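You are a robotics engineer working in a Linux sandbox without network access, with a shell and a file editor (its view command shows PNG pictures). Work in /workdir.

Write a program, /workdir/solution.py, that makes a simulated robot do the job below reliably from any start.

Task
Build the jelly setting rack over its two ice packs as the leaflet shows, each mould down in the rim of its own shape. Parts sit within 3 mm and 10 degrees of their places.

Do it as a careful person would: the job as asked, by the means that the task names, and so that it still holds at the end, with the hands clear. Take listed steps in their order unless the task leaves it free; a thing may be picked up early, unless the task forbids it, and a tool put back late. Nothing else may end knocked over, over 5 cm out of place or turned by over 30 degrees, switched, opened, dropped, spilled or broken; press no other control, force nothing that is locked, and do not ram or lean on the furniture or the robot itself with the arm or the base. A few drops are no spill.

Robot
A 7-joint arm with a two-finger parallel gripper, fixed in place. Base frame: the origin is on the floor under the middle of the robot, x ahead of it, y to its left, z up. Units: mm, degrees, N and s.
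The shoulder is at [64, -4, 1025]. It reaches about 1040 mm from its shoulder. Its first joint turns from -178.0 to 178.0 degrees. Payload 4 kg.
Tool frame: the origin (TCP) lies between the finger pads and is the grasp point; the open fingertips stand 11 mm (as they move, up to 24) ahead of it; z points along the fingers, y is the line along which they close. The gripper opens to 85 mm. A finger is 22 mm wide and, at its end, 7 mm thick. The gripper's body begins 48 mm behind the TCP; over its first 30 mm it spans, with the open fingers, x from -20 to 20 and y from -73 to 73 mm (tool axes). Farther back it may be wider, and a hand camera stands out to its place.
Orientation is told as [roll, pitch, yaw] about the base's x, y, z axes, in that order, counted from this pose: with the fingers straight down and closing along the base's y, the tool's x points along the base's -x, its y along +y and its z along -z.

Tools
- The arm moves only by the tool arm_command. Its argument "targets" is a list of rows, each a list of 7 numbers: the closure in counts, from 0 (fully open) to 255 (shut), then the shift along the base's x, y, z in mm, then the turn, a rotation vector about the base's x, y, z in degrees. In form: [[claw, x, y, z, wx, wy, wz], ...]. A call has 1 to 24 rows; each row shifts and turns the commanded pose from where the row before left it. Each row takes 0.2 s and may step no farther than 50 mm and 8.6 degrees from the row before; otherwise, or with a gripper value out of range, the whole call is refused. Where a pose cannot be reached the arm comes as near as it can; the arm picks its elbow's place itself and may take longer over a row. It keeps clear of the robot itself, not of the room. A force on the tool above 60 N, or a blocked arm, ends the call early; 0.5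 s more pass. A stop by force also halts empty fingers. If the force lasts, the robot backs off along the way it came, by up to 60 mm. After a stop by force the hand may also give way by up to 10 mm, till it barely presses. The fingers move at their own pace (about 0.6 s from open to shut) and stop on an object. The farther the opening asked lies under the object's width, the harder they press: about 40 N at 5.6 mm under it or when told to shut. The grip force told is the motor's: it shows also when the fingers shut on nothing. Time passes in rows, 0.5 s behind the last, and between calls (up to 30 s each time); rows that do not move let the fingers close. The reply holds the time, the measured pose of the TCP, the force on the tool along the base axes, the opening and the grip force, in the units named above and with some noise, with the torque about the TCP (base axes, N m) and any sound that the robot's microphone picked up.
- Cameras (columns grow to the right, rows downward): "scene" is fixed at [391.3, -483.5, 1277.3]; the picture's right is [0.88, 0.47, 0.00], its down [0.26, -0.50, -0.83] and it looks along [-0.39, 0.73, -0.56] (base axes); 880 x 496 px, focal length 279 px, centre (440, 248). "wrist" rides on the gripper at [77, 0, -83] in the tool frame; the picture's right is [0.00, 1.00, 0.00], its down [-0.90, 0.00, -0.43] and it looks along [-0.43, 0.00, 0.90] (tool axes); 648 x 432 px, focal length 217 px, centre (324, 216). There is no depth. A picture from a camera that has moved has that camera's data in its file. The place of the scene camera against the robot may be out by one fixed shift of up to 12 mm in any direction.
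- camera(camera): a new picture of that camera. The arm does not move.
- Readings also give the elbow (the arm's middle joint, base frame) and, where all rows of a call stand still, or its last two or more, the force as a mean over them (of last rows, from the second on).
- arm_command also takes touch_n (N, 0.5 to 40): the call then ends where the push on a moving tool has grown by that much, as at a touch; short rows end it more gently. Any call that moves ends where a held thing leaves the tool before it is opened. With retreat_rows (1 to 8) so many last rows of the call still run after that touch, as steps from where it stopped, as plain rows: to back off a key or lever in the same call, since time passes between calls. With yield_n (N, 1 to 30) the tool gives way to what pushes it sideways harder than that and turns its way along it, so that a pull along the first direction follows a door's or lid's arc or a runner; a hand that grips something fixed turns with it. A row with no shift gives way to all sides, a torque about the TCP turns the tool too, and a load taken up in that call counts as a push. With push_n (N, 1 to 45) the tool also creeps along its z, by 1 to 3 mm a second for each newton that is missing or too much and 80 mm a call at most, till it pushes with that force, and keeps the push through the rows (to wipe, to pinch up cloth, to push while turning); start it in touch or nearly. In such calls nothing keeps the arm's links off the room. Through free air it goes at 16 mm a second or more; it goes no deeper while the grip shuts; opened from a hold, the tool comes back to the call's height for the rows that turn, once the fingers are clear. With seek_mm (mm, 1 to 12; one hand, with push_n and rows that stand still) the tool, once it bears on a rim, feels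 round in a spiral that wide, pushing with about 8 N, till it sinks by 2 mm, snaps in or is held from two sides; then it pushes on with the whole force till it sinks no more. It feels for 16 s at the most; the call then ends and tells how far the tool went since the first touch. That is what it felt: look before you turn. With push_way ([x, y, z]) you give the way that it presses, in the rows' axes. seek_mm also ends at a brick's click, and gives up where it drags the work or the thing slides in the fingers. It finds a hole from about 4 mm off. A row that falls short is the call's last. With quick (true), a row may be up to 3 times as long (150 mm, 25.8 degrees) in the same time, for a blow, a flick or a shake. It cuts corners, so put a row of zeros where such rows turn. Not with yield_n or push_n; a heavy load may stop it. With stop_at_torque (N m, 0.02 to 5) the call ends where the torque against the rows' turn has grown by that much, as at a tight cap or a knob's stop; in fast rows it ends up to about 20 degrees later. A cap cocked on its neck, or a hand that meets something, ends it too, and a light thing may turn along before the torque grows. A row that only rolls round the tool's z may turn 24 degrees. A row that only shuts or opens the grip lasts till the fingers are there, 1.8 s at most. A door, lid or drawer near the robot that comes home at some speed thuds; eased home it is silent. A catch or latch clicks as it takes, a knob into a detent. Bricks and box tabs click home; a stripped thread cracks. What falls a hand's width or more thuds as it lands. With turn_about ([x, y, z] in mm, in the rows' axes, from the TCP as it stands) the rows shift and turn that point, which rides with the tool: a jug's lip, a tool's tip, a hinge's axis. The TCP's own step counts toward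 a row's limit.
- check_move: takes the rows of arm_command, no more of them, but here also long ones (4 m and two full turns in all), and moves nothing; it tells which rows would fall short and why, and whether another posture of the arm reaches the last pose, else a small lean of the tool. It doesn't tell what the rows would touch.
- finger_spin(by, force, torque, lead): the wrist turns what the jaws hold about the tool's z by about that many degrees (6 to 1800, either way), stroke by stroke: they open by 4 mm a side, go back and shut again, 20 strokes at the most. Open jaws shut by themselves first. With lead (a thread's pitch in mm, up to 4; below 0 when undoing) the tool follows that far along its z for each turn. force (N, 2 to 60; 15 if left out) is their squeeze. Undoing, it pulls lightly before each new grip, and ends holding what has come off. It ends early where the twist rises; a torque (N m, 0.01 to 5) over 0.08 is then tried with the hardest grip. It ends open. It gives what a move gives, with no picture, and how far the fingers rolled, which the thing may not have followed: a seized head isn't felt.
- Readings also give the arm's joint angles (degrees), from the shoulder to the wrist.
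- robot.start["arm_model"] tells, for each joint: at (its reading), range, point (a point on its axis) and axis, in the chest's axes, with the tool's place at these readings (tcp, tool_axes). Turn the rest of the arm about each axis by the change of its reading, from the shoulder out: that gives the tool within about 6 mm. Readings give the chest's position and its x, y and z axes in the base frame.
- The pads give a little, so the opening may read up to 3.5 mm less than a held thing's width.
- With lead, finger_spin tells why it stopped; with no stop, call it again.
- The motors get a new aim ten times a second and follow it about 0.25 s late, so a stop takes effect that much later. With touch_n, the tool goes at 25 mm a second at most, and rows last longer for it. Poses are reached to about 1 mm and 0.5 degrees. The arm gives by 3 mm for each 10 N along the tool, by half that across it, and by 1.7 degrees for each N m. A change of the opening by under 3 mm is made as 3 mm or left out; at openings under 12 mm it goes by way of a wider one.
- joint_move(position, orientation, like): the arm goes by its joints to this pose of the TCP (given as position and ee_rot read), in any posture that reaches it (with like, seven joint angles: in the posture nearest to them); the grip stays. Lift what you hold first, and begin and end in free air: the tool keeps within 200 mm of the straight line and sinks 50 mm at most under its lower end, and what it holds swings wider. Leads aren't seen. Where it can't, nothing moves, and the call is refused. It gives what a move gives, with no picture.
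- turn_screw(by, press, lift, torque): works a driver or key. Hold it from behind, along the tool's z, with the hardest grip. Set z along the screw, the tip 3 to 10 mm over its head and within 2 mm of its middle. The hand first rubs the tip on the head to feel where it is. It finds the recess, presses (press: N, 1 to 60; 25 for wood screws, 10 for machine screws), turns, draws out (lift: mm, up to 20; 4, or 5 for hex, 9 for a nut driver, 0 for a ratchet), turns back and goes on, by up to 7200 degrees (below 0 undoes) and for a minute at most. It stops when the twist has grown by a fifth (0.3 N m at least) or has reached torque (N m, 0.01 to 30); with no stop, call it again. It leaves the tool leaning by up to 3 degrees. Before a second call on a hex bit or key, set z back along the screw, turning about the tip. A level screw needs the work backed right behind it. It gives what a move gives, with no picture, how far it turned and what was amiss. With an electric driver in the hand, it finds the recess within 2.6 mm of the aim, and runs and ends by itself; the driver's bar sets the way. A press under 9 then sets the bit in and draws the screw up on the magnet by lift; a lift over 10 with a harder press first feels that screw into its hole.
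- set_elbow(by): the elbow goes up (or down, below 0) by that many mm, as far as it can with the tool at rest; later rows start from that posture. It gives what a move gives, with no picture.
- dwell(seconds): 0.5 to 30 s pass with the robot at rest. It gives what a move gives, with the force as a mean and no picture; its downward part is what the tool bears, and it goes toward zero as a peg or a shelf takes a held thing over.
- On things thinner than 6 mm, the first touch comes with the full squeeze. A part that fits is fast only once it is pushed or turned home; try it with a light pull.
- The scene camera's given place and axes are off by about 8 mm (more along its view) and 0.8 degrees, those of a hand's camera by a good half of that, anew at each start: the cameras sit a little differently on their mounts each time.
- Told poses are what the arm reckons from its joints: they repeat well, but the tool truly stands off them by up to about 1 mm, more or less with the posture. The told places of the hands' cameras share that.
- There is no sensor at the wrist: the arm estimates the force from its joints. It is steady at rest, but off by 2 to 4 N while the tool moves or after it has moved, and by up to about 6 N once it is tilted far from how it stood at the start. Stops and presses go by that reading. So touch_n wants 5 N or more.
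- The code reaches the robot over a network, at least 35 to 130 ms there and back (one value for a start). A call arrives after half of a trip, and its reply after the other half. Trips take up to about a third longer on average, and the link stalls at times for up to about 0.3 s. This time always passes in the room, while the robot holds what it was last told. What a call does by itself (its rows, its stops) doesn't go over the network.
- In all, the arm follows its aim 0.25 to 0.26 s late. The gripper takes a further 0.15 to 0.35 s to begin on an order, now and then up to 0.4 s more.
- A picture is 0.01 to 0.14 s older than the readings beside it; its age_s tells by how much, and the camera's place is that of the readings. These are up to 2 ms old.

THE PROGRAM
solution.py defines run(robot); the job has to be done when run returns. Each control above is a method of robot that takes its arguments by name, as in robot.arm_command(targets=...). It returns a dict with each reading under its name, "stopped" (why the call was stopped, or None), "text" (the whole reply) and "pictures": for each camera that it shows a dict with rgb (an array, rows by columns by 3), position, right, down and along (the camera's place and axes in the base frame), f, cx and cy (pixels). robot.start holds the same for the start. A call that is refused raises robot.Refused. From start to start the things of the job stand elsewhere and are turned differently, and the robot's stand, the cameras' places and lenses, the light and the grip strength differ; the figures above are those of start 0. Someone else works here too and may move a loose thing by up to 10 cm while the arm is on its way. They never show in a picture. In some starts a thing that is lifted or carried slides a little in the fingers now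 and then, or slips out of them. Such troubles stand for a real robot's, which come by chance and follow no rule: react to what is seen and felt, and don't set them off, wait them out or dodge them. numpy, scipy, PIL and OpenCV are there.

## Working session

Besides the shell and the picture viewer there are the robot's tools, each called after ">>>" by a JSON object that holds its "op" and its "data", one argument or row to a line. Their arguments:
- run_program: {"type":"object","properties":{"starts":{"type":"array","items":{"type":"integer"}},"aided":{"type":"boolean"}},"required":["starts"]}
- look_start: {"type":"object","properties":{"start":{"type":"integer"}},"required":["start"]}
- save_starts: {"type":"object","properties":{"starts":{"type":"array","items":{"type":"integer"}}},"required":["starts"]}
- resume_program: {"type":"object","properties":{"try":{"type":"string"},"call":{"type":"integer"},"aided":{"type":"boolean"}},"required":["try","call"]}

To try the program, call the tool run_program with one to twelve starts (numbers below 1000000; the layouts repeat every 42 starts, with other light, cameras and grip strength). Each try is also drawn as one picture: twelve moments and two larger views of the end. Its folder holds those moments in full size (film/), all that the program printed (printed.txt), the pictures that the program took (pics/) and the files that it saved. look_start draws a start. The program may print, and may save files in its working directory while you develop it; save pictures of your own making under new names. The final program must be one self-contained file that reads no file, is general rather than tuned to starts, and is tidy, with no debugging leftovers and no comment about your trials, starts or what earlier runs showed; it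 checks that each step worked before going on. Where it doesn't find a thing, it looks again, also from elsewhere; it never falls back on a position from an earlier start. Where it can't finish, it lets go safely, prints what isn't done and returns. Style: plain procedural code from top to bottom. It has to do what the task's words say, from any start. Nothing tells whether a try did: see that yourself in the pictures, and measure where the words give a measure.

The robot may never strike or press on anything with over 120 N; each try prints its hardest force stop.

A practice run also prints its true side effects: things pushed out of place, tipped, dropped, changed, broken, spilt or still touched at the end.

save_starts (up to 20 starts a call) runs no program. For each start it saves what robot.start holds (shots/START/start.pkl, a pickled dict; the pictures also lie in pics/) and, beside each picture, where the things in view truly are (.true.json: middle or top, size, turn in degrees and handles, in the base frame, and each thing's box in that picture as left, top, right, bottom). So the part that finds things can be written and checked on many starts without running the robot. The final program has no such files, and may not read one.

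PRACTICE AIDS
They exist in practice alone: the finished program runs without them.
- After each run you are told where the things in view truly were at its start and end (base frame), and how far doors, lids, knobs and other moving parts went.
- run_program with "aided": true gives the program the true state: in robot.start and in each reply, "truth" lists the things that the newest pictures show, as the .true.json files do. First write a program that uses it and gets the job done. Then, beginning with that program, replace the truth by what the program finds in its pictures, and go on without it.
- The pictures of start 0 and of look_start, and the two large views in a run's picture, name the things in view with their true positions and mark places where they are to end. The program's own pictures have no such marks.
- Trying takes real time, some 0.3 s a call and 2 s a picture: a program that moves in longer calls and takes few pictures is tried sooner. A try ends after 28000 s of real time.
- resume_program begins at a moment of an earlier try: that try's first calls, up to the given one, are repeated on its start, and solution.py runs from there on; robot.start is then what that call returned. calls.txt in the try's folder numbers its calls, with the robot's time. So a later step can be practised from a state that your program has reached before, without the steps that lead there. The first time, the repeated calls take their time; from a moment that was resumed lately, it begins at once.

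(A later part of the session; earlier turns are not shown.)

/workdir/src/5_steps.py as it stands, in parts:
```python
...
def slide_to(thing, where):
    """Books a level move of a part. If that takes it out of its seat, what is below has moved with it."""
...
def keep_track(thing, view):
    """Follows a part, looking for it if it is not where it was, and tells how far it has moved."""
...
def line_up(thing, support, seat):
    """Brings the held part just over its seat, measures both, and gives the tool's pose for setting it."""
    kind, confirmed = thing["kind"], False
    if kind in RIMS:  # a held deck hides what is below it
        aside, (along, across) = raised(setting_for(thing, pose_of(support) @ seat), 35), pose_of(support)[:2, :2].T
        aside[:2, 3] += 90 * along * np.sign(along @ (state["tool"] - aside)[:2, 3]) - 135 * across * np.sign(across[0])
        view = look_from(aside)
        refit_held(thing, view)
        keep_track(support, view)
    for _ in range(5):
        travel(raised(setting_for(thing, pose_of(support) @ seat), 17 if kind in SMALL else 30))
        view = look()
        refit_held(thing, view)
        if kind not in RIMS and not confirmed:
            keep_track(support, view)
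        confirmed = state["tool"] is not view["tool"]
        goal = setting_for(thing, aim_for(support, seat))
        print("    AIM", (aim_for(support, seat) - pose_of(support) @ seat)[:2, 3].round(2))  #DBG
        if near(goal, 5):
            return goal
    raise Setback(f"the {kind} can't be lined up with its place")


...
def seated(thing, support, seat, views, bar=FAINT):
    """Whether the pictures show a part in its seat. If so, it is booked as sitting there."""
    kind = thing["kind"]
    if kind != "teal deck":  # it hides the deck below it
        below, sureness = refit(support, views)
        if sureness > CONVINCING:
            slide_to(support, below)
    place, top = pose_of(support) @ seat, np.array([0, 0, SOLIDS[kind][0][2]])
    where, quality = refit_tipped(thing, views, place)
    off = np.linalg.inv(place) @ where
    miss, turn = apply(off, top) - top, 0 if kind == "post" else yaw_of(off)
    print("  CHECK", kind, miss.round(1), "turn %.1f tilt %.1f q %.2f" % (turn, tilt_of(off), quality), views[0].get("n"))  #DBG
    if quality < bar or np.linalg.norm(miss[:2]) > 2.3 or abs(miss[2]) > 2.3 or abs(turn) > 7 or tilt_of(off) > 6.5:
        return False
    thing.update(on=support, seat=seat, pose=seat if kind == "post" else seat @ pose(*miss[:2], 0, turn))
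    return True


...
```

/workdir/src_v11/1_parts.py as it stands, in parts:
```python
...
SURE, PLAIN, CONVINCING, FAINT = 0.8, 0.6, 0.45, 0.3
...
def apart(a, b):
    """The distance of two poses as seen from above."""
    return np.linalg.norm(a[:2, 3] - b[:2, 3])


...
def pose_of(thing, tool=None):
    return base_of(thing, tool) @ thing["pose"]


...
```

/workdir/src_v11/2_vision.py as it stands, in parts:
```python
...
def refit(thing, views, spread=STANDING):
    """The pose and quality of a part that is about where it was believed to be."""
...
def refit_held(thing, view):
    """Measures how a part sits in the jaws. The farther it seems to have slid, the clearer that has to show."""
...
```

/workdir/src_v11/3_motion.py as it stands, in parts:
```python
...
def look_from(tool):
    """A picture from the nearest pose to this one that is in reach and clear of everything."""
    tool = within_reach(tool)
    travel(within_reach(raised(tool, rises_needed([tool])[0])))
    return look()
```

```bash
cd /workdir && cat src/2_vision.py
```

```text
# ---------------------------------------------------------------- pictures

def told_camera(picture):
    left, _, right = np.linalg.svd(np.stack([picture["right"], picture["down"], picture["along"]], 1))
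    return frame(picture["position"], left @ right)


def look():
    """A picture of the wrist camera, with the camera's corrected place."""
    picture = state["robot"].camera(camera="wrist")["pictures"]["wrist"]
    told = told_camera(picture)
    return {"rgb": np.asarray(picture["rgb"], np.float32) / 255 * state["balance"], "told": told,
            "camera": told @ state["mount"], "f": picture["f"],
            "centre": np.array([picture["cx"], picture["cy"]]) - 0.5,
            "tool": state["tool"], "opening": state["opening"]}


def project(view, points):
    local = (points - view["camera"][:3, 3]) @ view["camera"][:3, :3]
    return local[..., :2] / np.maximum(local[..., 2:], 1) * view["f"] + view["centre"]


def rays(view, pixels):
    flat = (pixels - view["centre"]) / view["f"]
    return np.concatenate([flat, np.ones_like(flat[..., :1])], -1) @ view["camera"][:3, :3].T


def on_plane(view, pixels, height):
    eye, ways = view["camera"][:3, 3], rays(view, pixels)
    return eye + ways * (height - eye[2]) / ways[..., 2:]


def sample(image, pixels):
    return cv2.remap(image, pixels.astype(np.float32), None, cv2.INTER_LINEAR)


def behind_boxes(view, points, where, boxes):
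    """Which points are hidden by boxes given in the frame `where`."""
    back = np.linalg.inv(where)
    eye = apply(back, view["camera"][:3, 3])
    ways = apply(back, points) - eye + 1e-9
    ends = (boxes[:, :, None] - eye) / ways
    enter, leave = ends.min(1).max(-1), ends.max(1).min(-1)
    return ((enter < leave) & (enter < 0.985) & (leave > 0)).any(0)


def in_sight(view, points, owner):
    """Which points of a part lie in the picture and are hidden neither by the hand nor by another part."""
    pixels = project(view, points)
    seen = ((pixels > 4) & (pixels < np.array(view["rgb"].shape[1::-1]) - 5)).all(1)
    seen &= ~behind_boxes(view, points, view["tool"], hand_boxes(view["opening"])[:-1])
    for thing in state["things"]:
        if thing is not owner:
            seen &= ~behind_boxes(view, points, pose_of(thing, view["tool"]), BULK[thing["kind"]])
    return seen


def trust_of(view):
    """From 0 to 1 for each pixel: it shows the room, not the hand, and steeply from above."""
    if "trust" not in view:
        rows, columns = view["rgb"].shape[:2]
        pixels = np.stack(np.meshgrid(np.arange(0, columns, 4) + 1.5, np.arange(0, rows, 4) + 1.5), -1)
        ways = unit(rays(view, pixels.reshape(-1, 2)))
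        hidden = behind_boxes(view, view["camera"][:3, 3] + 500 * ways, view["tool"], hand_boxes(view["opening"])[:-1])
        trust = (~hidden * np.clip(-4 * ways[:, 2] - 2, 0, 1)).reshape(pixels.shape[:2]).astype(np.float32)
        view["trust"] = cv2.resize(cv2.erode(trust, np.ones((3, 3)), borderValue=0), (columns, rows))
    return view["trust"]


def from_above(view, low, high, cell, height):
    """The picture and its trust laid onto a level plane, in cells from `low` to `high`."""
    lens = np.array([[view["f"], 0, view["centre"][0]], [0, view["f"], view["centre"][1]], [0, 0, 1]])
    plane = np.array([[cell, 0, low[0]], [0, cell, low[1]], [0, 0, height], [0, 0, 1]])
    warp = lens @ np.linalg.inv(view["camera"])[:3] @ plane
    size = [int(count) for count in (np.asarray(high) - low) / cell]
    rgb, trust = (cv2.warpPerspective(image, warp, size, flags=cv2.INTER_LINEAR | cv2.WARP_INVERSE_MAP)
                  for image in (view["rgb"], trust_of(view)))
    return rgb, trust * (warp[2, 0] * np.arange(size[0]) + warp[2, 1] * np.arange(size[1])[:, None] + warp[2, 2] > 0)


def colour_mask(kind, rgb):
    """Which pixels have the colour of this kind of part."""
    hue, saturation, value = np.moveaxis(cv2.cvtColor(rgb.astype(np.float32), cv2.COLOR_RGB2HSV), -1, 0)
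    if kind in HUE:
        return (abs(wrap(hue - HUE[kind])) < 17) & (saturation > 0.3) & (value > 0.08)
    return (saturation < 0.22) & (value > 0.12)


# ---------------------------------------------------------------- the camera's true place

def texture_matches(views, reach):
    """Spots of the speckled counter that show in two pictures: (picture, picture, pixel, pixel)."""
    eyes = np.array([view["camera"][:2, 3] for view in views])
    low, high, half, maps = eyes.min(0) - 260, eyes.max(0) + 260, 17, []
    for view in views:
        rgb, trust = from_above(view, low, high, 1, state["counter"])
        grey, saturation = cv2.cvtColor(rgb, cv2.COLOR_RGB2GRAY), cv2.cvtColor(rgb, cv2.COLOR_RGB2HSV)[..., 1]
        coarse = cv2.blur(grey, (15, 15))
        fine = cv2.GaussianBlur(grey, (0, 0), 1) - coarse
        grain = cv2.medianBlur(cv2.convertScaleAbs(fine / (coarse + 0.05), alpha=2000), 15)
        usable = (trust > 0.5) & (cv2.blur(saturation, (5, 5)) < 0.3) & (grain > 16)
        maps.append((fine, cv2.erode(usable.astype(np.uint8), np.ones((2 * half + 1, 2 * half + 1)))))
    matches, border = [], half + reach + 1
    for i, j in zip(*np.triu_indices(len(views), 1)):
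        spots = np.argwhere((maps[i][1] & maps[j][1])[border:-border:16, border:-border:16]) * 16 + border
        for row, column in spots[::len(spots) // 40 + 1]:
            patch = maps[i][0][row - half:row + half + 1, column - half:column + half + 1]
            around = maps[j][0][row - border:row + border + 1, column - border:column + border + 1]
            score = cv2.matchTemplate(around, patch, cv2.TM_CCOEFF_NORMED)
            r, c = np.array(np.unravel_index(score[1:-1, 1:-1].argmax(), (2 * reach + 1, 2 * reach + 1))) + 1
            if score[r, c] > 0.65:
                shift = np.array([c + peak_offset(*score[r, c - 1:c + 2]), r + peak_offset(*score[r - 1:r + 2, c])])
                spot = np.r_[low + [column, row], state["counter"]]
                matches.append([i, j, *project(views[i], spot), *project(views[j], spot + [*(shift - reach - 1), 0])])
    return np.array(matches).reshape(-1, 6)


def peak_offset(before, peak, after):
    return np.clip((before - after) / np.minimum(2 * (before - 2 * peak + after), -1e-9), -0.5, 0.5)


def small_move(values):
    return frame(values[:3], Rotation.from_rotvec(values[3:], degrees=True).as_matrix())


def calibrate(views):
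    """Finds the camera's seat on its mount, the counter's height and the colour cast. Tells whether it could."""
    spread = np.r_[[8] * 3, [0.5] * 3, 1, np.tile([0.3] * 3 + [0.03] * 3, len(views))]
    values = np.zeros(len(spread))

    def misfit(trial):
        gaps = np.zeros((len(matches), 2))
        for k, view in enumerate(views):
            view["camera"] = view["told"] @ small_move(trial[:6]) @ small_move(trial[7 + 6 * k:13 + 6 * k])
            for end, sign in ((0, 1), (1, -1)):
                mine = matches[:, end] == k
                spots = on_plane(view, matches[mine, 2 + 2 * end:4 + 2 * end], COUNTER_GUESS + trial[6])
                gaps[mine] += sign * spots[:, :2]
        return gaps.ravel()

    for reach, tolerances in ((22, (5, 2, 0.7, 0.3)), (4, (0.5, 0.25, 0.25))):
        matches = texture_matches(views, reach)
        if len(matches) < 40:
            return False
        for tolerance in tolerances:
            weight = 1 / np.sqrt(1 + (misfit(values) / tolerance) ** 2) / tolerance / 1.5
            values = least_squares(lambda trial: np.r_[misfit(trial) * weight, trial / spread], values, max_nfev=3).x
        state["mount"], state["counter"] = small_move(values[:6]), COUNTER_GUESS + values[6]
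        error = np.median(abs(misfit(values)))
    if error > 0.4:
        return False
    colour = np.median([views[int(i)]["rgb"][int(v) - 4:int(v) + 5, int(u) - 4:int(u) + 5].mean((0, 1))
                        for i, _, u, v, _, _ in matches], 0)
    state["balance"] = (colour.mean() / colour).astype(np.float32)
    for view in views:
        view["rgb"] *= state["balance"]
    return True


# ---------------------------------------------------------------- fitting parts to pictures

def on_a_deck(where):
    return any((abs(apply(np.linalg.inv(pose_of(deck)), where[:3, 3]) - [0, 0, 8]) < [115, 72, 12]).all()
               for deck in state["things"] if deck["kind"] in RIMS)


def flanks(view, thing, where):
    """The two lines along which a post's wall turns out of sight."""
    eye = apply(np.linalg.inv(where), view["camera"][:3, 3])[:2]
    angles = np.arctan2(eye[1], eye[0]) + np.arccos(9 / max(np.linalg.norm(eye), 9)) * np.repeat([1, -1], 15)
    normals = np.c_[np.cos(angles), np.sin(angles)]
    edges = edge((9 * normals, normals), np.tile(np.linspace(3, POST - 3, 15), 2), GREY)
    keep = in_sight(view, apply(where, edges["points"]), thing) & (np.linalg.norm(eye) > 20)
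    return {key: values[keep] for key, values in edges.items()}


def visible_edges(view, thing, where):
    """The edge points of a part, and of the small parts on it, that the camera sees if it stands at `where`."""
    edges = EDGES[thing["kind"]]
    points, normals = apply(where, edges["points"]), edges["normals"] @ where[:3, :3].T
    facing = (unit(points - view["camera"][:3, 3]) * normals).sum(1)
    keep = (edges["facing"][:, 0] < facing) & (facing <= edges["facing"][:, 1]) & in_sight(view, points, thing)
    if thing["kind"] in LIPS and thing["on"] != "hand" and on_a_deck(where):
        keep &= edges["tone"].any(1)  # a rim hides its foot, and the outside of its lip may be as pale as the deck
    if thing["on"] == "hand":  # the soft pads bulge over the edges that they press on
        x, y, _ = abs(apply(np.linalg.inv(view["tool"]), points)).T
        keep &= (x > 14) | (y < view["opening"] / 2 - 3) | (thing["kind"] not in LIPS)
    groups = [{key: values[keep] for key, values in edges.items()}]
    if thing["kind"] == "post":
        groups.append(flanks(view, thing, where))
        if where[2, 3] > state["counter"] + 20:  # off its dark tray, a post may be darker than what is behind it
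            groups = [{**group, "tone": 0 * group["tone"]} for group in groups]
    for load in state["things"]:
        if load["on"] is thing and load["kind"] not in RIMS:
            more = visible_edges(view, load, where @ load["pose"])
            groups.append({**more, "points": apply(load["pose"], more["points"]),
                           "normals": more["normals"] @ load["pose"][:3, :3].T})
    return {key: np.concatenate([group[key] for group in groups]) for key in edges}


def edge_strength(view, edges, where, offsets):
    """Where the edge points fall in the picture, the way across them, and how much the picture
    looks like such an edge at these offsets (pixels) along that way."""
    points, normals = apply(where, edges["points"]), edges["normals"] @ where[:3, :3].T
    pixels = project(view, points)
    along = unit(project(view, points + 0.1 * np.cross(normals, where[:3, 2])) - pixels)
    across = along[:, ::-1] * [1, -1]
    across *= np.sign((across * (project(view, points + 0.1 * normals) - pixels)).sum(1))[:, None]

    def colour(shift):
        spots = pixels[:, None] + across[:, None] * (offsets + shift)[None, :, None]
        return sum(sample(view["rgb"], spots + aside * along[:, None]) for aside in (0.6, -0.6)) / 2

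    inner, outer, tone = colour(-0.8), colour(0.8), edges["tone"][:, None]
    changes = np.array([inner - outer, unit(inner + 0.05) - unit(outer + 0.05)])
    fading = (changes * edges["tint"][:, None]).sum(3).max(0)
    gate = np.where(edges["tint"].any(1)[:, None], np.clip(fading / 0.03 - 0.3, 0, 1), 1)
    strength = np.where(edges["tone"].any(1)[:, None], ((inner - outer) * tone).sum(2),
                        gate * np.linalg.norm(inner - outer, axis=2) / 1.7)
    if edges["line"].any():
        middle = colour(0)
        drops = np.stack([((middle - colour(shift)) * tone).sum(2) for shift in (-2, 2)])
        strength = np.where(edges["line"][:, None], np.minimum(drops.mean(0), 3 * drops.min(0)), strength)
    return pixels, across, strength / ((inner + outer).mean((1, 2))[:, None] / 2 + 0.15)


def agreement(view, edges, where):
    """For each edge point, up to 1: how well the picture shows it. Chance gives about 0."""
    strength = edge_strength(view, edges, where, np.zeros(1))[2][:, 0]
    return np.tanh((strength - 0.03 * ~edges["tone"].any(1)) / 0.04)


def fit(thing, views, start, spread):
    """Moves a part from `start` onto its edges in the pictures. `spread` tells how far it may be
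    off along and about the base's axes, or the tool's if it is held."""
    middle, in_hand = apply(start, [0, 0, SKIN[thing["kind"]][:, 2].max() * 0.7]), thing["on"] == "hand"
    about, values, where = frame(middle, state["tool"][:3, :3] if in_hand else np.eye(3)), np.zeros(6), start
    seen = [(view, visible_edges(view, thing, pose_of(thing) if in_hand else start)) for view in views]
    seen = [(view, edges) for view, edges in seen if len(edges["points"]) >= 12]

    def moved(trial):
        return about @ small_move(trial) @ np.linalg.inv(about) @ start

    for reach in (3, 2.5, 2, 1.5, 1.5) if thing["kind"] in SMALL else (8, 6, 4, 3, 2, 1.5, 1.5):
        normal, pull = np.diag(1 / np.square(spread)), -values / np.square(spread)
        offsets = np.arange(-reach - 0.5, reach + 0.6, 0.5)
        for view, edges in seen:
            pixels, across, strength = edge_strength(view, edges, where, offsets)
            core, rows = strength[:, 1:-1], np.arange(len(pixels))
            peaks = core * (core >= strength[:, :-2]) * (core > strength[:, 2:])
            best = (peaks * np.exp(-0.7 * (offsets[1:-1] / reach) ** 2)).argmax(1)
            gap = offsets[best + 1] + 0.5 * peak_offset(*(strength[rows, best + k] for k in range(3)))
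            weight = np.tanh(np.maximum(peaks[rows, best] - 0.008, 0) / 0.05) / (1 + (3 * gap / reach) ** 2)
            weight *= 4 * min(1, 60 / len(gap))
            slopes = np.stack([((project(view, apply(moved(values + 0.01 * step), edges["points"])) - pixels)
                                * across).sum(1) / 0.01 for step in np.eye(6)], 1)
            normal += slopes.T @ (slopes * weight[:, None])
            pull += slopes.T @ (weight * gap)
        values = values + np.linalg.solve(normal, pull)
        where = moved(values)
    return where, np.concatenate([np.zeros(6)] + [agreement(view, edges, where) for view, edges in seen]).mean()


def has_colour(thing, views, where):
    """Whether the part's top has its colour. A colourless part must also be smoother than the counter."""
    kind = thing["kind"]
    outline, _, top = SOLIDS[kind][0]
    points = apply(where, at_height(0.7 * outline, top))
    colours = np.vstack([sample(view["rgb"], project(view, points)[None])[0][in_sight(view, points, thing)]
                         for view in views])
    if len(colours) < 6 or colour_mask(kind, colours[None]).mean() < 0.6:
        return False
    grey = colours.mean(1)
    return kind in HUE or np.median(abs(np.diff(grey)) / (grey[1:] + 0.05)) < 0.05


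def candidates(kind, views, low, high, height, yaws=None):
    """Level poses within a region at which the pictures show the edges of this kind of part."""
    if yaws is None:
        yaws = [0] if kind == "post" else np.arange(0, 360 / FOLD[kind], 8 if kind in LIPS else 4)
    edges, cell = EDGES[kind], 1 if kind in SMALL else 2
    use = (edges["facing"][:, 1] > 0.5) & ~edges["line"]
    points, normals, tone = edges["points"][use], edges["normals"][use, :2], TONE.get(kind, GREY)
    signs = np.where(edges["tone"][use].any(1), np.sign(edges["tone"][use] @ tone), 1)
    half = int(np.linalg.norm(points[:, :2], axis=1).max() / cell) + 2
    low, high, slopes = np.array(low) - half * cell, np.array(high) + half * cell, {}
    for z in np.unique(points[:, 2]):
        total, weight = 0, 0.3
        for view in views:
            rgb, trust = from_above(view, low, high, cell, height + z)
            flat = cv2.GaussianBlur(cv2.transform(rgb, tone[None]), (0, 0), 0.8)
            slope = [cv2.Sobel(flat, -1, *way, scale=-1 / 8) for way in ((1, 0), (0, 1))]
            total = total + np.array(slope) * (trust / (cv2.magnitude(*slope) + 0.02))
            weight = weight + trust
        slopes[z] = cv2.merge(list(total / weight))
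    scores = []
    for yaw in yaws:
        spin, score = pose(yaw=yaw)[:2, :2], 0
        cells = np.rint(points[:, :2] @ spin.T / cell).astype(int) + half
        for z, slope in slopes.items():
            kernel, mine = np.zeros((2 * half + 1, 2 * half + 1, 2), np.float32), points[:, 2] == z
            np.add.at(kernel, (cells[mine, 1], cells[mine, 0]), (normals @ spin.T * signs[:, None])[mine])
            score = score + cv2.matchTemplate(slope, kernel, cv2.TM_CCORR) / len(points)
        scores.append(score)
    best, best_yaw = np.max(scores, 0), np.asarray(yaws)[np.argmax(scores, 0)]
    peaks = np.argwhere((best > 0.12) & (best >= cv2.dilate(best, np.ones((13, 13)))))
    peaks = sorted(peaks, key=lambda peak: -best[tuple(peak)])[:3 * COUNT.get(kind, 2) + 2]
    return [(best[tuple(peak)], pose(*(low + (peak[::-1] + half) * cell), height, best_yaw[tuple(peak)]))
            for peak in peaks]


def taken(thing, where):
    """Whether a part that is known already fills the room of what seems to be this small part at `where`."""
    skin = SKIN[thing["kind"]]
    core = apply(where, 0.4 * skin + 0.6 * skin.mean(0))
    for other in state["things"] if thing["kind"] not in LARGE else []:
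        local, boxes = apply(np.linalg.inv(pose_of(other)), core)[:, None], BULK[other["kind"]]
        if other is not thing and ((boxes[:, 0] - 1 < local) & (local < boxes[:, 1] + 1)).all(2).any():
            return True
    return False


def find(thing, views, low, high, height):
    """The upright poses in a region that pass as this part, each with its quality, the best first."""
    found = []
    for score, start in candidates(thing["kind"], views, low, high, height):
        where, quality = fit(thing, views, start, STANDING)
        if quality > CONVINCING and has_colour(thing, views, where) and not taken(thing, where):
            found.append((score * quality, pose(*where[:2, 3], height, yaw_of(where)), quality))
    return [entry[1:] for entry in sorted(found, key=lambda entry: -entry[0])]


def find_fallen(thing, views, low, high):
    """The pose, quality and kind of a part that may have come to rest at any height, level or tipped."""
    best = (pose_of(thing), 0, thing["kind"])
    for kind in ("post", "lying post") if "post" in thing["kind"] else (thing["kind"],):
        thing["kind"], found = kind, []
        for height in state["counter"] + np.arange(3, 110, 8):
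            found += [(score, where) for score, where in candidates(kind, views, low, high, height)
                      if not taken(thing, where) and has_colour(thing, views, where)]
        for _, start in sorted(found, key=lambda entry: -entry[0])[:10]:
            where, quality = refit_tipped(thing, views, start)
            print("    fallen", kind, sp(where), "%.2f" % quality) if quality > 0.4 else 0  #DBG
            if quality > best[1] and not taken(thing, where) and has_colour(thing, views, where):
                best = (where, quality, kind)
    return best


def best_of(fits):
    return max(fits, key=lambda entry: entry[1])


def refit(thing, views, spread=STANDING):
    """The pose and quality of a part that is about where it was believed to be."""
    start = pose_of(thing)
    where, quality = fit(thing, views, start, spread)
    if quality < SURE:
        around = candidates(thing["kind"], views, start[:2, 3] - 8, start[:2, 3] + 8, start[2, 3],
                            yaw_of(start) + np.arange(-8, 9, 4))
        where, quality = best_of([(where, quality)] + [fit(thing, views, guess, spread) for _, guess in around[:2]])
    print("    refit", thing["kind"], sp(start), "->", sp(where), "q %.2f" % quality, [v.get("n") for v in views])  #DBG
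    return where, quality


def best_from(thing, views, starts):
    """The best fit from these poses; the better half goes on into each further round."""
    fits = [(start, 0) for start in starts]
    for count in (len(fits), 4, 2):
        fits = sorted((fit(thing, views, where, LOOSE) for where, _ in fits[:count]), key=lambda entry: -entry[1])
    return fits[0]


def refit_tipped(thing, views, start):
    """The pose and quality of a part that may lean on something or stand on top of it."""
    flat = pose(*start[:3, 3], yaw_of(start))
    top = flat @ pose(z=SOLIDS[thing["kind"]][0][2])
    tip = 4 if thing["kind"] in RIMS else 14
    moves = [[0, 0, 8, 0, 0, 0]] + [[0, 0, 4, tip * x, tip * y, 0] for x, y in circle(1, 6)[0]]
    tipped = best_from(thing, views, [start] + [top @ small_move(move) @ np.linalg.inv(top) @ flat for move in moves])
    level = fit(thing, views, flat, LOOSE * [1, 1, 1, 0.01, 0.01, 1])
    return max(level, tipped, key=lambda entry: entry[1] - 0.006 * min(tilt_of(entry[0]), 20))


def find_by_colour(thing, views):
    """The pose, quality and kind of a part that may lean steeply, sought where its colour shows
    in two pictures and no known part accounts for it."""
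    kind, normal, pull, gaps = thing["kind"], np.zeros((3, 3)), np.zeros(3), []
    for view in views:
        mask, eye = colour_mask(kind, view["rgb"]), view["camera"][:3, 3]
        spots = on_plane(view, np.argwhere(mask & (trust_of(view) > 0))[::7, ::-1], state["counter"] - 10)
        for other in state["things"]:
            if other is not thing and other["kind"] in HUE:
                spots = spots[~behind_boxes(view, spots, pose_of(other), BULK[other["kind"]] + [[-3], [3]])]
        if len(spots) < 20:
            return pose_of(thing), 0, kind
        way = unit(np.median(spots, 0) - eye)
        across = np.eye(3) - np.outer(way, way)
        normal, pull = normal + across, pull + across @ eye
        gap = cv2.distanceTransform(np.uint8(~mask), cv2.DIST_L2, 3)
        gaps.append(np.minimum(gap, np.where(trust_of(view) > 0, np.float32(12), np.float32(2))))
    body = SKIN[kind] - SKIN[kind].mean(0)
    corners = 0.9 * body[(body @ np.transpose(list(product((1, -1), repeat=3)))).argmax(0)]
    draws = np.random.default_rng(0).uniform(-1, 1, (30000, 6))
    middles = np.linalg.solve(normal, pull) + draws[:, :3] * [12, 12, 25]
    axes = Rotation.from_euler("ZXY", draws[:, 3:] * [180, 70, 70], degrees=True).as_matrix()
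    points = middles[:, None] + corners @ axes.transpose(0, 2, 1)
    misses = sum(sample(gap, project(view, points)).sum(1) for view, gap in zip(views, gaps))
    starts = [frame(middles[i], axes[i]) @ pose(*-SKIN[kind].mean(0)) for i in np.argsort(misses)[:100]]
    where, quality = best_from(thing, views, starts)
    print("    by colour", kind, np.linalg.solve(normal, pull).round(0), sp(where), "%.2f" % quality)  #DBG
    return where, 0 if taken(thing, where) else quality, kind


def refit_held(thing, view):
    """Measures how a part sits in the jaws. The farther it seems to have slid, the clearer that has to show."""
    start, tool = pose_of(thing), state["tool"]
    middle = [0, 0, HOLD[thing["kind"]][0]]

    def merit(entry):
        shift = apply(entry[0], middle) - apply(start, middle)
        return entry[1] - 0.012 * np.linalg.norm(shift) - 0.03 * angle_between(start, entry[0])

    fits = [fit(thing, [view], start, FIRM)]
    for x, z in product(np.arange(-7.5, 8, 2.5), np.arange(-9, min(grip_depth(thing["kind"]), 22), 3)):
        fits.append(fit(thing, [view], pose(*tool[:3, :3] @ [x, 0, z]) @ start, SLID))
    for _ in range(2):
        fits += [fit(thing, [view], where, SLID) for where, _ in sorted(fits, key=merit)[-3:]]
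    where, quality = max(fits, key=merit)
    print("    held", thing["kind"], "firm", rel(start, fits[0][0]), "q %.2f" % fits[0][1], "slid", rel(start, where), "q %.2f" % quality, view.get("n"))  #DBG
    if quality < FAINT:
        raise Setback(f"the {thing['kind']} does not show between the fingers as it should")
    set_pose(thing, where)
```

```bash
cd /workdir && cat src/3_motion.py src/4_plan.py; cat off.py; cat t35.py
```

```text
# ---------------------------------------------------------------- moving

def note(reply):
    axes = Rotation.from_euler("xyz", reply["ee_rot"], degrees=True).as_matrix() @ np.diag([-1, 1, -1])
    state.update(tool=frame(reply["position"], axes), opening=reply["gripper_width"], joints=reply["joint angles"])
    if reply.get("stopped") or "sound" in reply.get("text", ""): print("    REPLY", reply["time"], reply["stopped"], reply["contact_force"], reply["gripper_width"], [l for l in reply["text"].split("\n") if "sound" in l])  #DBG
    return reply


def follow(poses, step=40, **options):
    """Takes the tool through these poses and tells whether it was stopped on the way."""
    rows, last, owed = [], state["tool"], np.zeros(6)
    for goal in poses:
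        change = np.r_[goal[:3, 3] - last[:3, 3], turn_between(last, goal)]
        count = int(max(np.linalg.norm(change[:3]) / step, np.linalg.norm(change[3:]) / 7.5)) + 1
        for _ in range(count):
            owed += change / count
            rows.append([state["claw"], *owed.round(1).tolist()])
            owed -= rows[-1][1:]
        last = goal
    for first in range(0, len(rows), 24):
        stopped = note(state["robot"].arm_command(targets=rows[first:first + 24], **options))["stopped"]
        if grip_lost():
            raise Setback(f"the {held()['kind']} has slipped")
        if stopped:
            return True
    return False


def move(poses, step=40, **options):
    if follow(poses, step, **options):
        raise Setback("the hand was stopped on its way")


def grip_lost():
    return held() is not None and state["opening"] < state["width"] - 4


def aim_fingers(opening):
    state["claw"] = int(np.clip(round(255 * (1 - opening / OPEN)), 0, 255))


def set_fingers(opening):
    aim_fingers(opening)
    note(state["robot"].arm_command(targets=[[state["claw"], 0, 0, 0, 0, 0, 0]]))


def wrist_of(tool):
    """The wrist joint as seen from the shoulder."""
    return tool[:3, 3] - WRIST_TO_TCP * tool[:3, 2] - SHOULDER


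def bearing(tool):
    return np.degrees(np.arctan2(tool[1, 3] - SHOULDER[1], tool[0, 3] - SHOULDER[0]))


def twist_of(tool):
    """About the angle of the arm's last joint."""
    return wrap(tool_angles(tool)[0] - bearing(tool))


def within_reach(tool):
    wrist = wrist_of(tool)
    reach = np.linalg.norm(wrist)
    return pose(*unit(wrist[:2]) * (np.clip(reach, ARM_FOLDED, ARM_REACH + 2) - reach)) @ tool


def way_to(goal):
    """Poses from the tool's to the goal that stay in reach and never wind the wrist through its stop."""
    start = state["tool"]
    first, last = (np.r_[tool[:3, 3], twist_of(tool), tool_angles(tool)[1:]] for tool in (start, goal))
    count = int(max(np.linalg.norm((last - first)[:3]) / 30, abs(last - first)[3:].max() / 6)) + 2
    poses = []
    for x, y, z, twist, lean, roll in np.linspace(first, last, count):
        poses.append(within_reach(tool_pose([x, y, z], bearing(pose(x, y)) + twist, lean, roll)))
    return [start, *poses[1:-1], goal]


def camera_over(spot, heading, lean):
    """The tool's pose that puts the wrist camera at this spot."""
    tool = tool_pose(spot, heading, lean)
    tool[:3, 3] -= tool[:3, :3] @ CAMERA_IN_TOOL
    return tool


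def height_map():
    """The height of what stands on the counter, widened by a margin, in cells of 5 mm."""
    heights = np.full((400, 300), state["counter"] + TRAY_FLOOR + MOULD, np.float32)
    for thing in state["things"]:
        for outline, low, top in SOLIDS[thing["kind"]] if thing["on"] != "hand" else []:
            points = apply(pose_of(thing), np.r_[at_height(outline, low), at_height(outline, top)])
            layer = np.zeros_like(heights)
            cv2.fillConvexPoly(layer, cv2.convexHull(map_cells(points)), points[:, 2].max())
            heights = np.maximum(heights, layer)
    return cv2.dilate(heights, np.ones((7, 7)))


def map_cells(points):
    return np.clip(np.rint(points[:, :2] / 5 + [0, 200]), 0, [299, 399]).astype(np.int32)


def rises_needed(poses):
    """How far each pose of the tool must be raised for the hand and its load, even if that slides
    down to the fingertips, to pass over everything."""
    steps = np.stack(np.meshgrid([0, 0.5, 1], np.linspace(0, 1, 7), [0, 0.5, 1]), -1).reshape(-1, 3)
    boxes = np.r_[hand_boxes(state["opening"]), hand_boxes(OPEN * (1 - state["claw"] / 255))]
    body = np.vstack([low + (high - low) * steps for low, high in boxes])
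    if held():
        load = apply(held()["pose"], SKIN[held()["kind"]])
        body = np.r_[body, load, load + [0, 0, grip_depth(held()["kind"]) - HEADROOM / 2]]
    heights, rises = height_map(), []
    for tool in poses:
        points = apply(tool, body)
        columns, rows = map_cells(points).T
        rises.append(max(0, (heights[rows, columns] + HEADROOM - points[:, 2]).max()))
    return np.array(rises)


def fly_over(goal):
    """Straight up and over whatever stands in between, until the tool is above the goal."""
    poses = way_to(goal)
    levels = maximum_filter1d([tool[2, 3] for tool in poses] + rises_needed(poses), 3)
    levels = np.minimum(np.maximum.accumulate(levels), np.maximum.accumulate(levels[::-1])[::-1])
    poses = [within_reach(raised(tool, level - tool[2, 3])) for tool, level in zip(poses, levels)]
    move([poses[0], *poses])


def unwind(tool):
    """Goes to a pose in free air, into the posture that reaches the whole counter: elbow up, wrist unwound."""
    angles = Rotation.from_matrix(tool[:3, :3] @ np.diag([-1, 1, -1])).as_euler("xyz", degrees=True)
    try:
        note(state["robot"].joint_move(position=tool[:3, 3].tolist(), orientation=angles.tolist(),
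                                       like=[float(bearing(tool)), 15, 0, 90, 0, 70, float(twist_of(tool))]))
    except state["robot"].Refused:
        fly_over(tool)


def travel(goal):
    """Goes to a pose from above; with a load, feeling the way down."""
    if not near(goal, 8):
        fly_over(goal)
        if state["joints"][5] < -25 and abs(state["joints"][4]) > 70:  # the wrist has turned over
            print("    UNWIND", state["joints"], bool(held()))  #DBG
            high = frame([*unit(goal[:2, 3]) * 540, state["counter"] + 300], goal[:3, :3])
            fly_over(high)
            unwind(high)
            fly_over(goal)
    if held():
        move([goal], 5, touch_n=12)
    else:
        move([goal])
    miss = distance(state["tool"], goal)
    print("    travel", goal[:3, 3].round(1), tool_angles(goal).round(0), "reach %.0f miss %.1f" % (np.linalg.norm(wrist_of(goal)), miss), state.get("joints"))  #DBG
    if miss > 6:
        raise Setback("the arm fell short of its goal")


def near(goal, tolerance):
    """Whether the tool stands straight above or below this pose."""
    return apart(state["tool"], goal) < tolerance and angle_between(state["tool"], goal) < tolerance


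def settle(goal):
    """Corrects the tool's pose until it is as near to the goal as the arm can tell."""
    for _ in range(3):
        if distance(state["tool"], goal) < 0.6 and angle_between(state["tool"], goal) < 0.4:
            return
        move([goal], 10)


def lower(goal):
    """Goes down gently to the goal or to a touch, and tells how much of the way is left."""
    follow([goal], 2.5, touch_n=7)
    return state["tool"][2, 3] - goal[2, 3]


def lift(height):
    move([raised(state["tool"], 12), raised(state["tool"], height)], 12)


def look_from(tool):
    """A picture from the nearest pose to this one that is in reach and clear of everything."""
    tool = within_reach(tool)
    travel(within_reach(raised(tool, rises_needed([tool])[0])))
    return look()


# ---------------------------------------------------------------- planning a grip

def grip_on(kind, direction, side, lean):
    """The tool's pose in a part's own frame, and the part's width between the jaws."""
    outline = SOLIDS[kind][1 if kind in RIMS else 0][0]
    along = outline @ pose(yaw=direction)[:2, 0]
    contacts = [np.average(outline, 0, np.exp(-abs(along - end) / 0.3)) for end in (along.min(), along.max())]
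    (height, floor), slant = HOLD[kind], np.radians(lean)
    depth = min(16, (height - floor - 11 * abs(np.sin(slant))) / np.cos(slant))
    tool = tool_pose([*np.mean(contacts, 0), height], direction + 90 * side, lean)
    return tool @ pose(z=depth - fingertip(np.ptp(along))), np.ptp(along)


def obstacles(place, apart_from):
    """Points on the other parts around a pose."""
    others = [thing for thing in state["things"] if thing is not apart_from]
    points = np.vstack([apply(pose_of(thing), SKIN[thing["kind"]]) for thing in others])
    return points[(np.linalg.norm(points[:, :2] - place[:2, 3], axis=1) < 150) & (points[:, 2] > place[2, 3])]


def room_for(tool, opening, points):
    """The gap between the hand and the nearest of these points."""
    local, boxes = apply(np.linalg.inv(tool), points), hand_boxes(opening)
    gaps = np.maximum(np.maximum(boxes[:, :1] - local, local - boxes[:, 1:]), 0)
    return np.sqrt(np.square(gaps).sum(2).min(initial=400))


def strain(tool, opening, points):
    """How ill a pose of the tool suits the arm and the room around it; infinite if it can't be taken."""
    reaches = [np.linalg.norm(wrist_of(raised(tool, height))) for height in (0, HOVER)]
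    outward = tool[:2, 2] @ unit(tool[:2, 3] - SHOULDER[:2])
    if max(reaches) > ARM_REACH or min(reaches) < ARM_FOLDED or abs(twist_of(tool)) > 155 or outward < -0.55:
        return np.inf
    gap = room_for(tool, opening, points)
    lowest = tool[2, 3] + (hand_boxes(opening) * tool[2, :3]).min(1).sum(1).min()
    if gap < TIGHT or lowest < state["counter"] - 0.5:
        return np.inf
    stretch, fold = max(0, max(reaches) - ARM_REACH + 23), max(0, ARM_FOLDED + 45 - min(reaches))
    return max(0, 4 - gap) ** 2 / 2 + (stretch / 14) ** 2 + fold / 40 + (twist_of(tool) / 140) ** 4 + max(0, -outward)


def turns_of(kind):
    return [pose(yaw=yaw) for yaw in np.arange(0, 360, 360 / FOLD[kind])]


def releases(kind, seat, planning=False):
    """The poses in which a part may be let go, as (drawback, pose), the best first: in its seat or, to give
    the fingers room and the arm reach, a little higher or leaning toward the robot. Planning leaves some
    of this in reserve for a part that slides in the jaws."""
    most = 10 if kind in LIPS or kind in RIMS else 3
    falls, leans = (range(0, 5, 2), range(0, most - 1, 2)) if planning else (range(11), range(most + 1))
    for drawback, fall, lean in sorted((1.5 * fall + 0.8 * lean, fall, lean) for fall, lean in product(falls, leans)):
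        axes = Rotation.from_rotvec(-lean * pose(yaw=bearing(seat))[:3, 1], degrees=True).as_matrix() @ seat[:3, :3]
        dip = (SOLIDS[kind][0][0] @ (seat[2, :2] - axes[2, :2])).max()
        yield drawback, raised(frame(seat[:3, 3], axes), fall + dip)


def best_setting(kind, grip, width, seat, points):
    """The strain and the tool's pose for setting a part, held with this grip, into its seat. The fingers
    need room both as they hold it and as they let go."""
    tools = [seat @ turn @ grip for turn in turns_of(kind)]
    costs = [strain(tool, width + 5, points) + off_course(tool) for tool in tools]
    costs = [cost if cost < np.inf and room_for(tool, width, points) > TIGHT else np.inf
             for cost, tool in zip(costs, tools)]
    return min(costs), tools[np.argmin(costs)]


def off_course(tool):
    return angle_between(state["tool"], tool) / 300


def grips_on(kind, seat, points):
    """The grips with which a part can be set into the seat, as (cost, grip, width)."""
    lying = kind == "lying post"  # taken with the hand leaning back, it stands when the hand leans far forward
    leans = (-25, -30, -35) if lying else range(0, 51 if kind in RIMS else 41, 5)
    for (direction, drawback), side, lean in product(JAWS[kind].items(), (-1,) if lying else (1, -1), leans):
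        grip, width = grip_on(kind, direction, side, lean)
        setting = best_setting("post", np.linalg.inv(LYING) @ grip, width, seat, points) if lying \
            else best_setting(kind, grip, width, seat, points)
        yield drawback + (lean / 30) ** 2 + setting[0], grip, width


def best_plan(things, seat):
    """The best way to take one of these parts, which are alike, so that it can be set into the seat."""
    best = {"cost": np.inf}
    for thing in things:
        kind, start = thing["kind"], pose_of(thing)
        points, slacks = obstacles(start, thing), (6,) if kind == "pack" else (14, 9, 5)
        for drawback, release in releases(kind, seat, planning=True):
            for base, grip, width in grips_on(kind, release, obstacles(seat, thing)) if drawback < best["cost"] else []:
                for turn, slack in product(turns_of(kind) if base + drawback < best["cost"] else [], slacks):
                    tool = start @ turn @ grip
                    cost = drawback + base + (14 - slack) ** 2 / 30 + strain(tool, width + slack, points)
                    cost += off_course(tool) + 8 * shunned(thing, tool, slack)
                    if cost < best["cost"]:
                        best = dict(cost=cost, thing=thing, turn=turn, tool=tool, width=width, slack=slack)
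    return best if "thing" in best else None


def shunned(thing, tool, slack):
    """How often the fingers have come down on something with about this grip."""
    return sum(apart(tool, old) < 15 and abs(tool[:3, 1] @ old[:3, 1]) > 0.9 and slack == tried
               for old, tried in thing.get("shunned", []))
import pickle,sys,glob,time,json
import numpy as np
np.set_printoptions(suppress=True,linewidth=200,precision=2)
exec(''.join(open(f).read() for f in sorted(glob.glob('/workdir/src/[0-9]_*.py'))))
from mont import mont
def oldview(r):
    p=r['pictures']['wrist']
    l,_,rr=np.linalg.svd(np.stack([p['right'],p['down'],p['along']],1)); told=frame(p['position'],l@rr)
    s,c=np.sin(np.radians(25.53)),np.cos(np.radians(25.53))
    nom=frame(CAMERA_IN_TOOL,np.array([[0,1,0],[-c,0,-s],[-s,0,c]]).T)
    return dict(rgb=p['rgb'].astype(np.float32)/255*state['balance'],told=told,camera=told@state['mount'],f=p['f'],centre=np.array([p['cx'],p['cy']])-.5,tool=told@np.linalg.inv(nom),opening=r['state']['gripper_width'] if 'state' in r else 85)
def load(run,raw=False):
    d=glob.glob('/workdir/runs/'+run)[0]
    m=pickle.load(open(d+'/meta.pkl','rb'))
    files=[f for f in sorted(glob.glob(d+'/pics/*_wrist.png'),key=lambda f:int(f.split('/')[-1].split('_')[0])) if not f.endswith('/000_wrist.png')]
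    assert len(files)==len(m['views']),(len(files),len(m['views']))
    state.clear()
    if raw: state.update(balance=np.ones(3,np.float32),mount=np.eye(4),counter=740,things=[])
    else: state.update(m['state'])
    for v,f in zip(m['views'],files):
        v['file']=f; v['rgb']=cv2.imread(f)[:,:,::-1].astype(np.float32)/255*state['balance']
        if raw: v['camera']=v['told']
    return m['views']
def overlay(view,items,box=None,s=3):
    im=np.clip(view['rgb'][:,:,::-1]*255,0,255).astype(np.uint8)
    x0,y0,x1,y1=(0,0,648,432) if box is None else box
    im=cv2.resize(im[y0:y1,x0:x1],None,fx=s,fy=s,interpolation=cv2.INTER_CUBIC)
    for th,w in items:
        e=visible_edges(view,th,w)
        for q in project(view,apply(w,e['points'])):
            cv2.circle(im,tuple(np.rint(((q-[x0,y0]+.5)*s-.5)*16).astype(int)),14,(0,0,255) if th['kind'] not in('heart','hexagon') else (0,255,0),-1,cv2.LINE_AA,4)
    return im
def sp(w): return '(%.1f %.1f %.1f y%.1f t%.1f)'%(*w[:3,3],yaw_of(w),tilt_of(w))
state.update(balance=np.ones(3,np.float32),mount=np.eye(4),counter=740,things=[],bumps=[])
def calibrated(s):
    v=load(f'006_start{s}',True); st,cams=pickle.load(open('/workdir/cal_all.pkl','rb'))[s]
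    state.update(st); state['things']=[]; state['bumps']=[]
    for x,c in zip(v,cams): x['camera']=c; x['rgb']*=state['balance']
    return v
def truth(s):
    T=json.load(open(glob.glob(f'/workdir/shots/{s}/pics/*scene.true.json')[0]))['things']
    return [(x['name'].replace('deep ','').replace(' mould',''),np.array(x['centre']),x['yaw']) for x in T]
def rel(a, b): return "[%.1f %.1f %.1f | %.1f %.1f %.1f]" % (*(state["tool"][:3,:3].T @ (b[:3,3]-a[:3,3])), *(state["tool"][:3,:3].T @ turn_between(a, b)))
def ov(view,th,w,box,s):
    im=overlay(view,[],box,s)
    e=visible_edges(view,th,w); a=agreement(view,e,w)
    for q,g in zip(project(view,apply(w,e['points'])),a):
        cv2.circle(im,tuple(np.rint(((q-box[:2]+.5)*s-.5)*16).astype(int)),24,(255,100,0) if g>.4 else (0,0,255),-1,cv2.LINE_AA,4)
    return im

def restore(v):
    ths=[{'kind':k,'on':o,'pose':p.copy()} for k,o,p in v['things']]
    for t in ths:
        if isinstance(t['on'],int): t['on']=ths[t['on']]
    state.update(things=ths,tool=v['tool'],opening=v['opening'])

def jobs():
    (pan,), (white,), (teal,) = (things_of(kind) for kind in ("pan", "white deck", "teal deck"))
    J=[("pack",pan,pose(x,y,PAN_FLOOR)) for x,y in POCKETS]+[("white deck",pan,pose(z=LEDGE)),("teal deck",white,pose(z=SOCKET+POST))]
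    J+=[("post",white,pose(x,y,SOCKET)) for x,y in SOCKETS]
    return J+[(n,d,pose(x,y,PLATE,t)) for d in (white,teal) for n,x,y,t in rims_of(d["kind"])]
from off import *
import os,re
R=[]
for f in sorted(glob.glob('runs/*/meta.pkl')):
    run=f.split('/')[1]
    if int(run[:3])<41: continue
    log=open(f'runs/{run}/log.txt').read() if os.path.exists(f'runs/{run}/log.txt') else ''
    if 'rack is built' not in log: continue
    m=pickle.load(open(f,'rb')); V=m['views']
    if not V[-1].get('truth'): continue
    def P(v,kind):
        ths=v['things']; i=next(i for i,t in enumerate(ths) if t[0]==kind)
        def g(i):
            k,o,p=ths[i]
            return p if o is None else v['tool']@p if o=='hand' else g(o)@p
        return g(i)
    def tr(v):
        t=v.get('truth') or []; return t['things'] if isinstance(t,dict) else t
    def true(name,z,back=999):
        for v in V[::-1][:back]:
            for t in tr(v):
                if t['name']==name and abs(t['centre'][2]-z)<2: return np.array([*t['centre'][:2],t['yaw']],float)
    tp,tw,tt=true('ice pan',759),true('mould deck',786),true('mould deck',846)
    if tp is None or tw is None or tt is None: continue
    pan=pose(*tp[:2],0,tp[2]); ups={}
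    for v in V[-2:]:
        for t in tr(v):
            sh=t['name'].split()[1] if t['name'].startswith('deep') else None
            if sh in('square','triangle','hexagon') and abs(t['centre'][2]-843)<2:
                o=lip(sh,1,720)[0]; mid=(o.min(0)+o.max(0))/2; c=np.array(t['centre'][:2])-pose(yaw=t['yaw']+90)[:2,:2]@mid
                s=min((pan@pose(sx,sy,0,tt_) for nm,sx,sy,tt_ in rims_of('teal deck') if nm==sh),key=lambda s:np.linalg.norm(s[:2,3]-c))
                ups[(sh,round(s[0,3]))]=c-s[:2,3]
    if len(ups)<5: continue
    ups=np.array(list(ups.values()))
    p,w,t=(P(V[-1],k)[:2,3] for k in('pan','white deck','teal deck'))
    R.append([int(run[:3]),'AIM' in log,*(tw-tp)[:2],*(w-p),*(tt-tp)[:2],*(t-p),*ups.mean(0),np.linalg.norm(ups,axis=1).max(),(ups-ups.mean(0)).std()])
R=np.array(R,float); print(R[:,2:].round(1))
for aim in (1,):
    A=R[R[:,1]==aim]; print('aim',aim,len(A),'runs',A[:,0].min(),A[:,0].max())
    for name,o in (('white',2),('teal',6)):
        for ax in (0,1):
            e,d=A[:,o+ax],A[:,o+2+ax]
            print(' ',name,'xy'[ax],'true mean %.2f sd %.2f | mine mean %.2f sd %.2f | slope %.2f corr %.2f'%(e.mean(),e.std(),d.mean(),d.std(),np.polyfit(d,e,1)[0],np.corrcoef(d,e)[0,1]))
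    print('  upper mean',A[:,10:12].mean(0),'sd',A[:,10:12].std(0),'scatter %.2f'%A[:,13].mean(),'worst',np.sort(A[:,12])[::-1][:8].round(1))
```

```bash
cd /workdir && cp -r src src_v12 && python3 - <<'E'
import re
p='src/5_steps.py'; s=open(p).read()
old='''    if kind != "teal deck":  # it hides the deck below it
        below, sureness = refit(support, views)
        if sureness > CONVINCING:
            slide_to(support, below)
'''
new='''    if kind != "teal deck":  # it hides the deck below it, and the white one hides most of the pan
        below, sureness = refit(support, views)
        if sureness > CONVINCING and (kind != "white deck" or apart(below, pose_of(support)) > 3):
            slide_to(support, below)
'''
assert old in s; s=s.replace(old,new)
old='''        view = look_from(aside)
        refit_held(thing, view)
        keep_track(support, view)
'''
new='''        view, known = look_from(aside), pose_of(support)
        refit_held(thing, view)
        if keep_track(support, view) < 2:
            slide_to(support, known)
'''
assert old in s; s=s.replace(old,new)
open(p,'w').write(s)
E
cat dev_tail.py; cat lg.sh; ./lg.sh 041_start81 | grep -v AIM | grep -n -i -E "left its|CHECK post|SEARCH|Setback|fallen" | head -60
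```

```text
# ---- development logging
import pickle as _pk, time as _tm
_look, _run, _LOG, _LAST = look, run, [], {}
import builtins as _bi
_LOGF = open("log.txt", "w")
def print(*a):
    _bi.print(*a, file=_LOGF, flush=True)
    if a and isinstance(a[0], str) and a[0].startswith(("Setback", "Not done", "The ")): _bi.print(*a)
def _snap():
    ths = state["things"]
    ix = lambda o: o if o is None or isinstance(o, str) else next(i for i, t in enumerate(ths) if t is o)
    return [(t["kind"], ix(t["on"]), t["pose"].copy()) for t in ths]
def look():
    v = _look()
    _LOG.append({k: v[k] for k in v if k != "rgb"} | {"view": v if len(_LOG) < 8 else {"camera": v["camera"]}, "truth": _LAST.get("truth"), "things": _snap(), "time": _LAST.get("time")})
    v["n"] = len(_LOG) - 1
    h = held()
    if h and _LAST.get("truth"):
        tr = _LAST["truth"]; tr = tr["things"] if isinstance(tr, dict) else tr
        pts = SKIN[h["kind"]]; w = pose_of(h)
        c = apply(w, (pts.min(0) + pts.max(0)) / 2)
        t = min(tr, key=lambda t: np.linalg.norm(np.array(t["centre"]) - c))
        print("    TRUE", t["name"], (state["tool"][:3, :3].T @ (np.array(t["centre"]) - c)).round(1), "yaw %.0f" % wrap(t["yaw"] - yaw_of(w), 360 / FOLD[h["kind"]] if h["kind"] != "heart" else 90), "tilt", t["tilt"], "mine %.1f" % tilt_of(w), v["n"])
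    return v
class _Spy:
    def __init__(s, r): s.r = r
    def __getattr__(s, n):
        f = getattr(s.r, n)
        if n != "camera": return f
        def g(**k):
            r = f(**k); _LAST.update(truth=r.get("truth"), time=r.get("time")); return r
        return g
def sp(w): return '(%.1f %.1f %.1f y%.1f t%.1f)'%(*w[:3,3],yaw_of(w),tilt_of(w))
def run(robot):
    t0 = _tm.time()
    try:
        _run(_Spy(robot))
    finally:
        print("real seconds", _tm.time() - t0, "cpu", _tm.process_time(), "sim", _LAST.get("time"))
        for m in _LOG:
            m["camera"] = m.pop("view")["camera"]
        _pk.dump({"views": _LOG, "state": {k: v for k, v in state.items() if k != "robot"}}, open("meta.pkl", "wb"))
def rel(a, b): return '[%.1f %.1f %.1f | %.1f %.1f %.1f]' % (*(state["tool"][:3,:3].T @ (b[:3,3]-a[:3,3])), *(state["tool"][:3,:3].T @ turn_between(a, b)))
#!/bin/bash
# compact log of the unusual lines
for r in "$@"; do echo "== $r"; python3 - runs/$r/log.txt <<'P'
import sys,re,numpy as np
last=''
for l in open(sys.argv[1]):
    l=re.sub(' +',' ',l.rstrip()); n=[float(x) for x in re.findall(r'-?\d+\.\d*',l)]
    s=l.strip()
    if s.startswith('TRUE'): last=s; continue
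    if s.startswith('held'):
        t=[float(x) for x in re.findall(r'-?\d+\.\d*',last)][:3] if last and ('post' not in s or 'leg' in last) else [0]
        if n[13]<.6 or max(map(abs,n[10:13]))>2.5 or max(map(abs,n[7:10]))>5 or 2<np.linalg.norm(np.array(t)-n[7:10])<15 and 'tria' not in s and len(t)>1: print(' ',s,'||',last[5:] if len(t)>1 else '')
        last=''
    elif s.startswith('CHECK'):
        if max(abs(n[0]),abs(n[1]))>1.5 or n[2]>1.8 or abs(n[3])>4 or n[4]>3.5 or n[5]<.55: print(' ',s)
    elif s.startswith('lowered'):
        if n[0]>1.2 or n[0]<-2.2: print(' ',s[:40])
    elif s.startswith('gripped'):
        if n[0]>1.2: print(' ',s)
    elif s.startswith('nearby'):
        if abs(n[0]-n[5])+abs(n[1]-n[6])>4: print(' ',s)
    elif s.startswith('REPLY'):
        if 'changed by as much' not in s or 'sound' in s: print(' ',s[:110],s[s.find('['):] )
    elif not s.startswith(('travel','refit','plan','STEP','found','calibrated')): print(' ',s[:200])
P
done
3:  CHECK post [ 0. 0. -0.1] turn 0.0 tilt 2.9 q 0.38 64
4:  A post has left its place.
5:  fallen lying post (659.8 309.4 798.9 y80.0 t13.8) 0.55
6:  fallen lying post (523.5 247.5 832.5 y89.4 t0.0) 0.57
7:  fallen lying post (572.9 234.8 848.0 y95.8 t0.0) 0.42
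8:  fallen lying post (745.5 66.3 774.5 y0.6 t0.0) 0.52
9:  fallen lying post (742.5 67.6 780.4 y-179.5 t0.0) 0.56
10:  fallen lying post (772.7 60.2 746.6 y0.5 t0.0) 0.56
11:  fallen lying post (755.7 63.7 762.8 y0.5 t0.0) 0.52
12:  fallen lying post (763.1 61.9 754.4 y0.8 t0.0) 0.55
13:  fallen lying post (675.6 148.9 852.2 y162.5 t31.9) 0.44
14:  fallen lying post (736.6 68.6 784.6 y0.5 t0.0) 0.53
15:  fallen post (487.9 228.8 765.5 y-0.6 t13.3) 0.50
16:  fallen post (498.8 223.8 779.1 y1.0 t18.5) 0.54
17:  fallen post (522.6 208.9 763.1 y1.1 t16.8) 0.42
18:  fallen post (503.7 236.7 806.1 y0.6 t14.5) 0.51
19:  fallen post (447.6 327.7 744.7 y-0.0 t0.0) 0.55
20:  fallen lying post (456.3 308.4 833.9 y82.7 t40.9) 0.51
21:  fallen lying post (446.1 255.2 819.7 y94.6 t44.0) 0.57
22:  fallen lying post (448.6 260.7 794.3 y90.5 t0.0) 0.55
23:  fallen lying post (444.6 260.6 750.0 y104.0 t0.0) 0.48
24:  fallen lying post (440.8 -167.9 738.2 y88.5 t0.0) 0.51
25:  fallen lying post (444.4 -181.4 748.6 y91.0 t18.4) 0.61
26:  SEARCH lying post (521.2 245.8 840.0 y86.1 t0.0) q 0.57
27:  fallen post (632.4 197.7 756.4 y0.0 t2.1) 0.41
28:  fallen lying post (622.6 222.9 823.4 y89.8 t27.9) 0.59
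29:  fallen lying post (641.6 224.7 794.5 y79.4 t0.0) 0.53
30:  fallen lying post (645.8 227.9 787.8 y79.5 t0.0) 0.55
31:  fallen lying post (625.8 217.3 816.4 y79.0 t9.9) 0.56
32:  fallen lying post (616.2 221.9 833.2 y89.3 t29.7) 0.61
33:  fallen lying post (643.0 160.7 841.0 y169.3 t43.9) 0.53
34:  fallen lying post (629.3 170.8 860.9 y169.1 t8.7) 0.48
35:  fallen lying post (560.5 133.6 828.6 y-0.9 t0.4) 0.40
36:  fallen post (484.2 239.8 761.5 y0.8 t15.5) 0.50
37:  fallen post (484.6 231.4 767.4 y-0.8 t15.3) 0.52
38:  fallen post (658.8 182.2 782.5 y0.0 t0.0) 0.48
39:  fallen post (739.3 157.2 804.4 y-0.6 t12.3) 0.53
40:  fallen post (658.9 175.1 780.3 y-0.0 t8.8) 0.58
41:  fallen post (448.2 327.4 750.6 y0.0 t0.0) 0.62
42:  fallen lying post (442.6 -181.3 748.1 y89.1 t0.0) 0.48
43:  fallen lying post (440.7 -168.1 737.7 y88.1 t0.0) 0.52
44:  fallen lying post (441.1 -183.0 740.6 y89.3 t0.0) 0.53
45:  SEARCH post (656.5 174.5 780.5 y-0.3 t10.1) q 0.58
47:  CHECK post [ 0.2 -0.1 0.4] turn 0.0 tilt 0.3 q 0.44 96
48:  CHECK post [-0.3 0.1 2.1] turn 0.0 tilt 1.9 q 0.67 98
```

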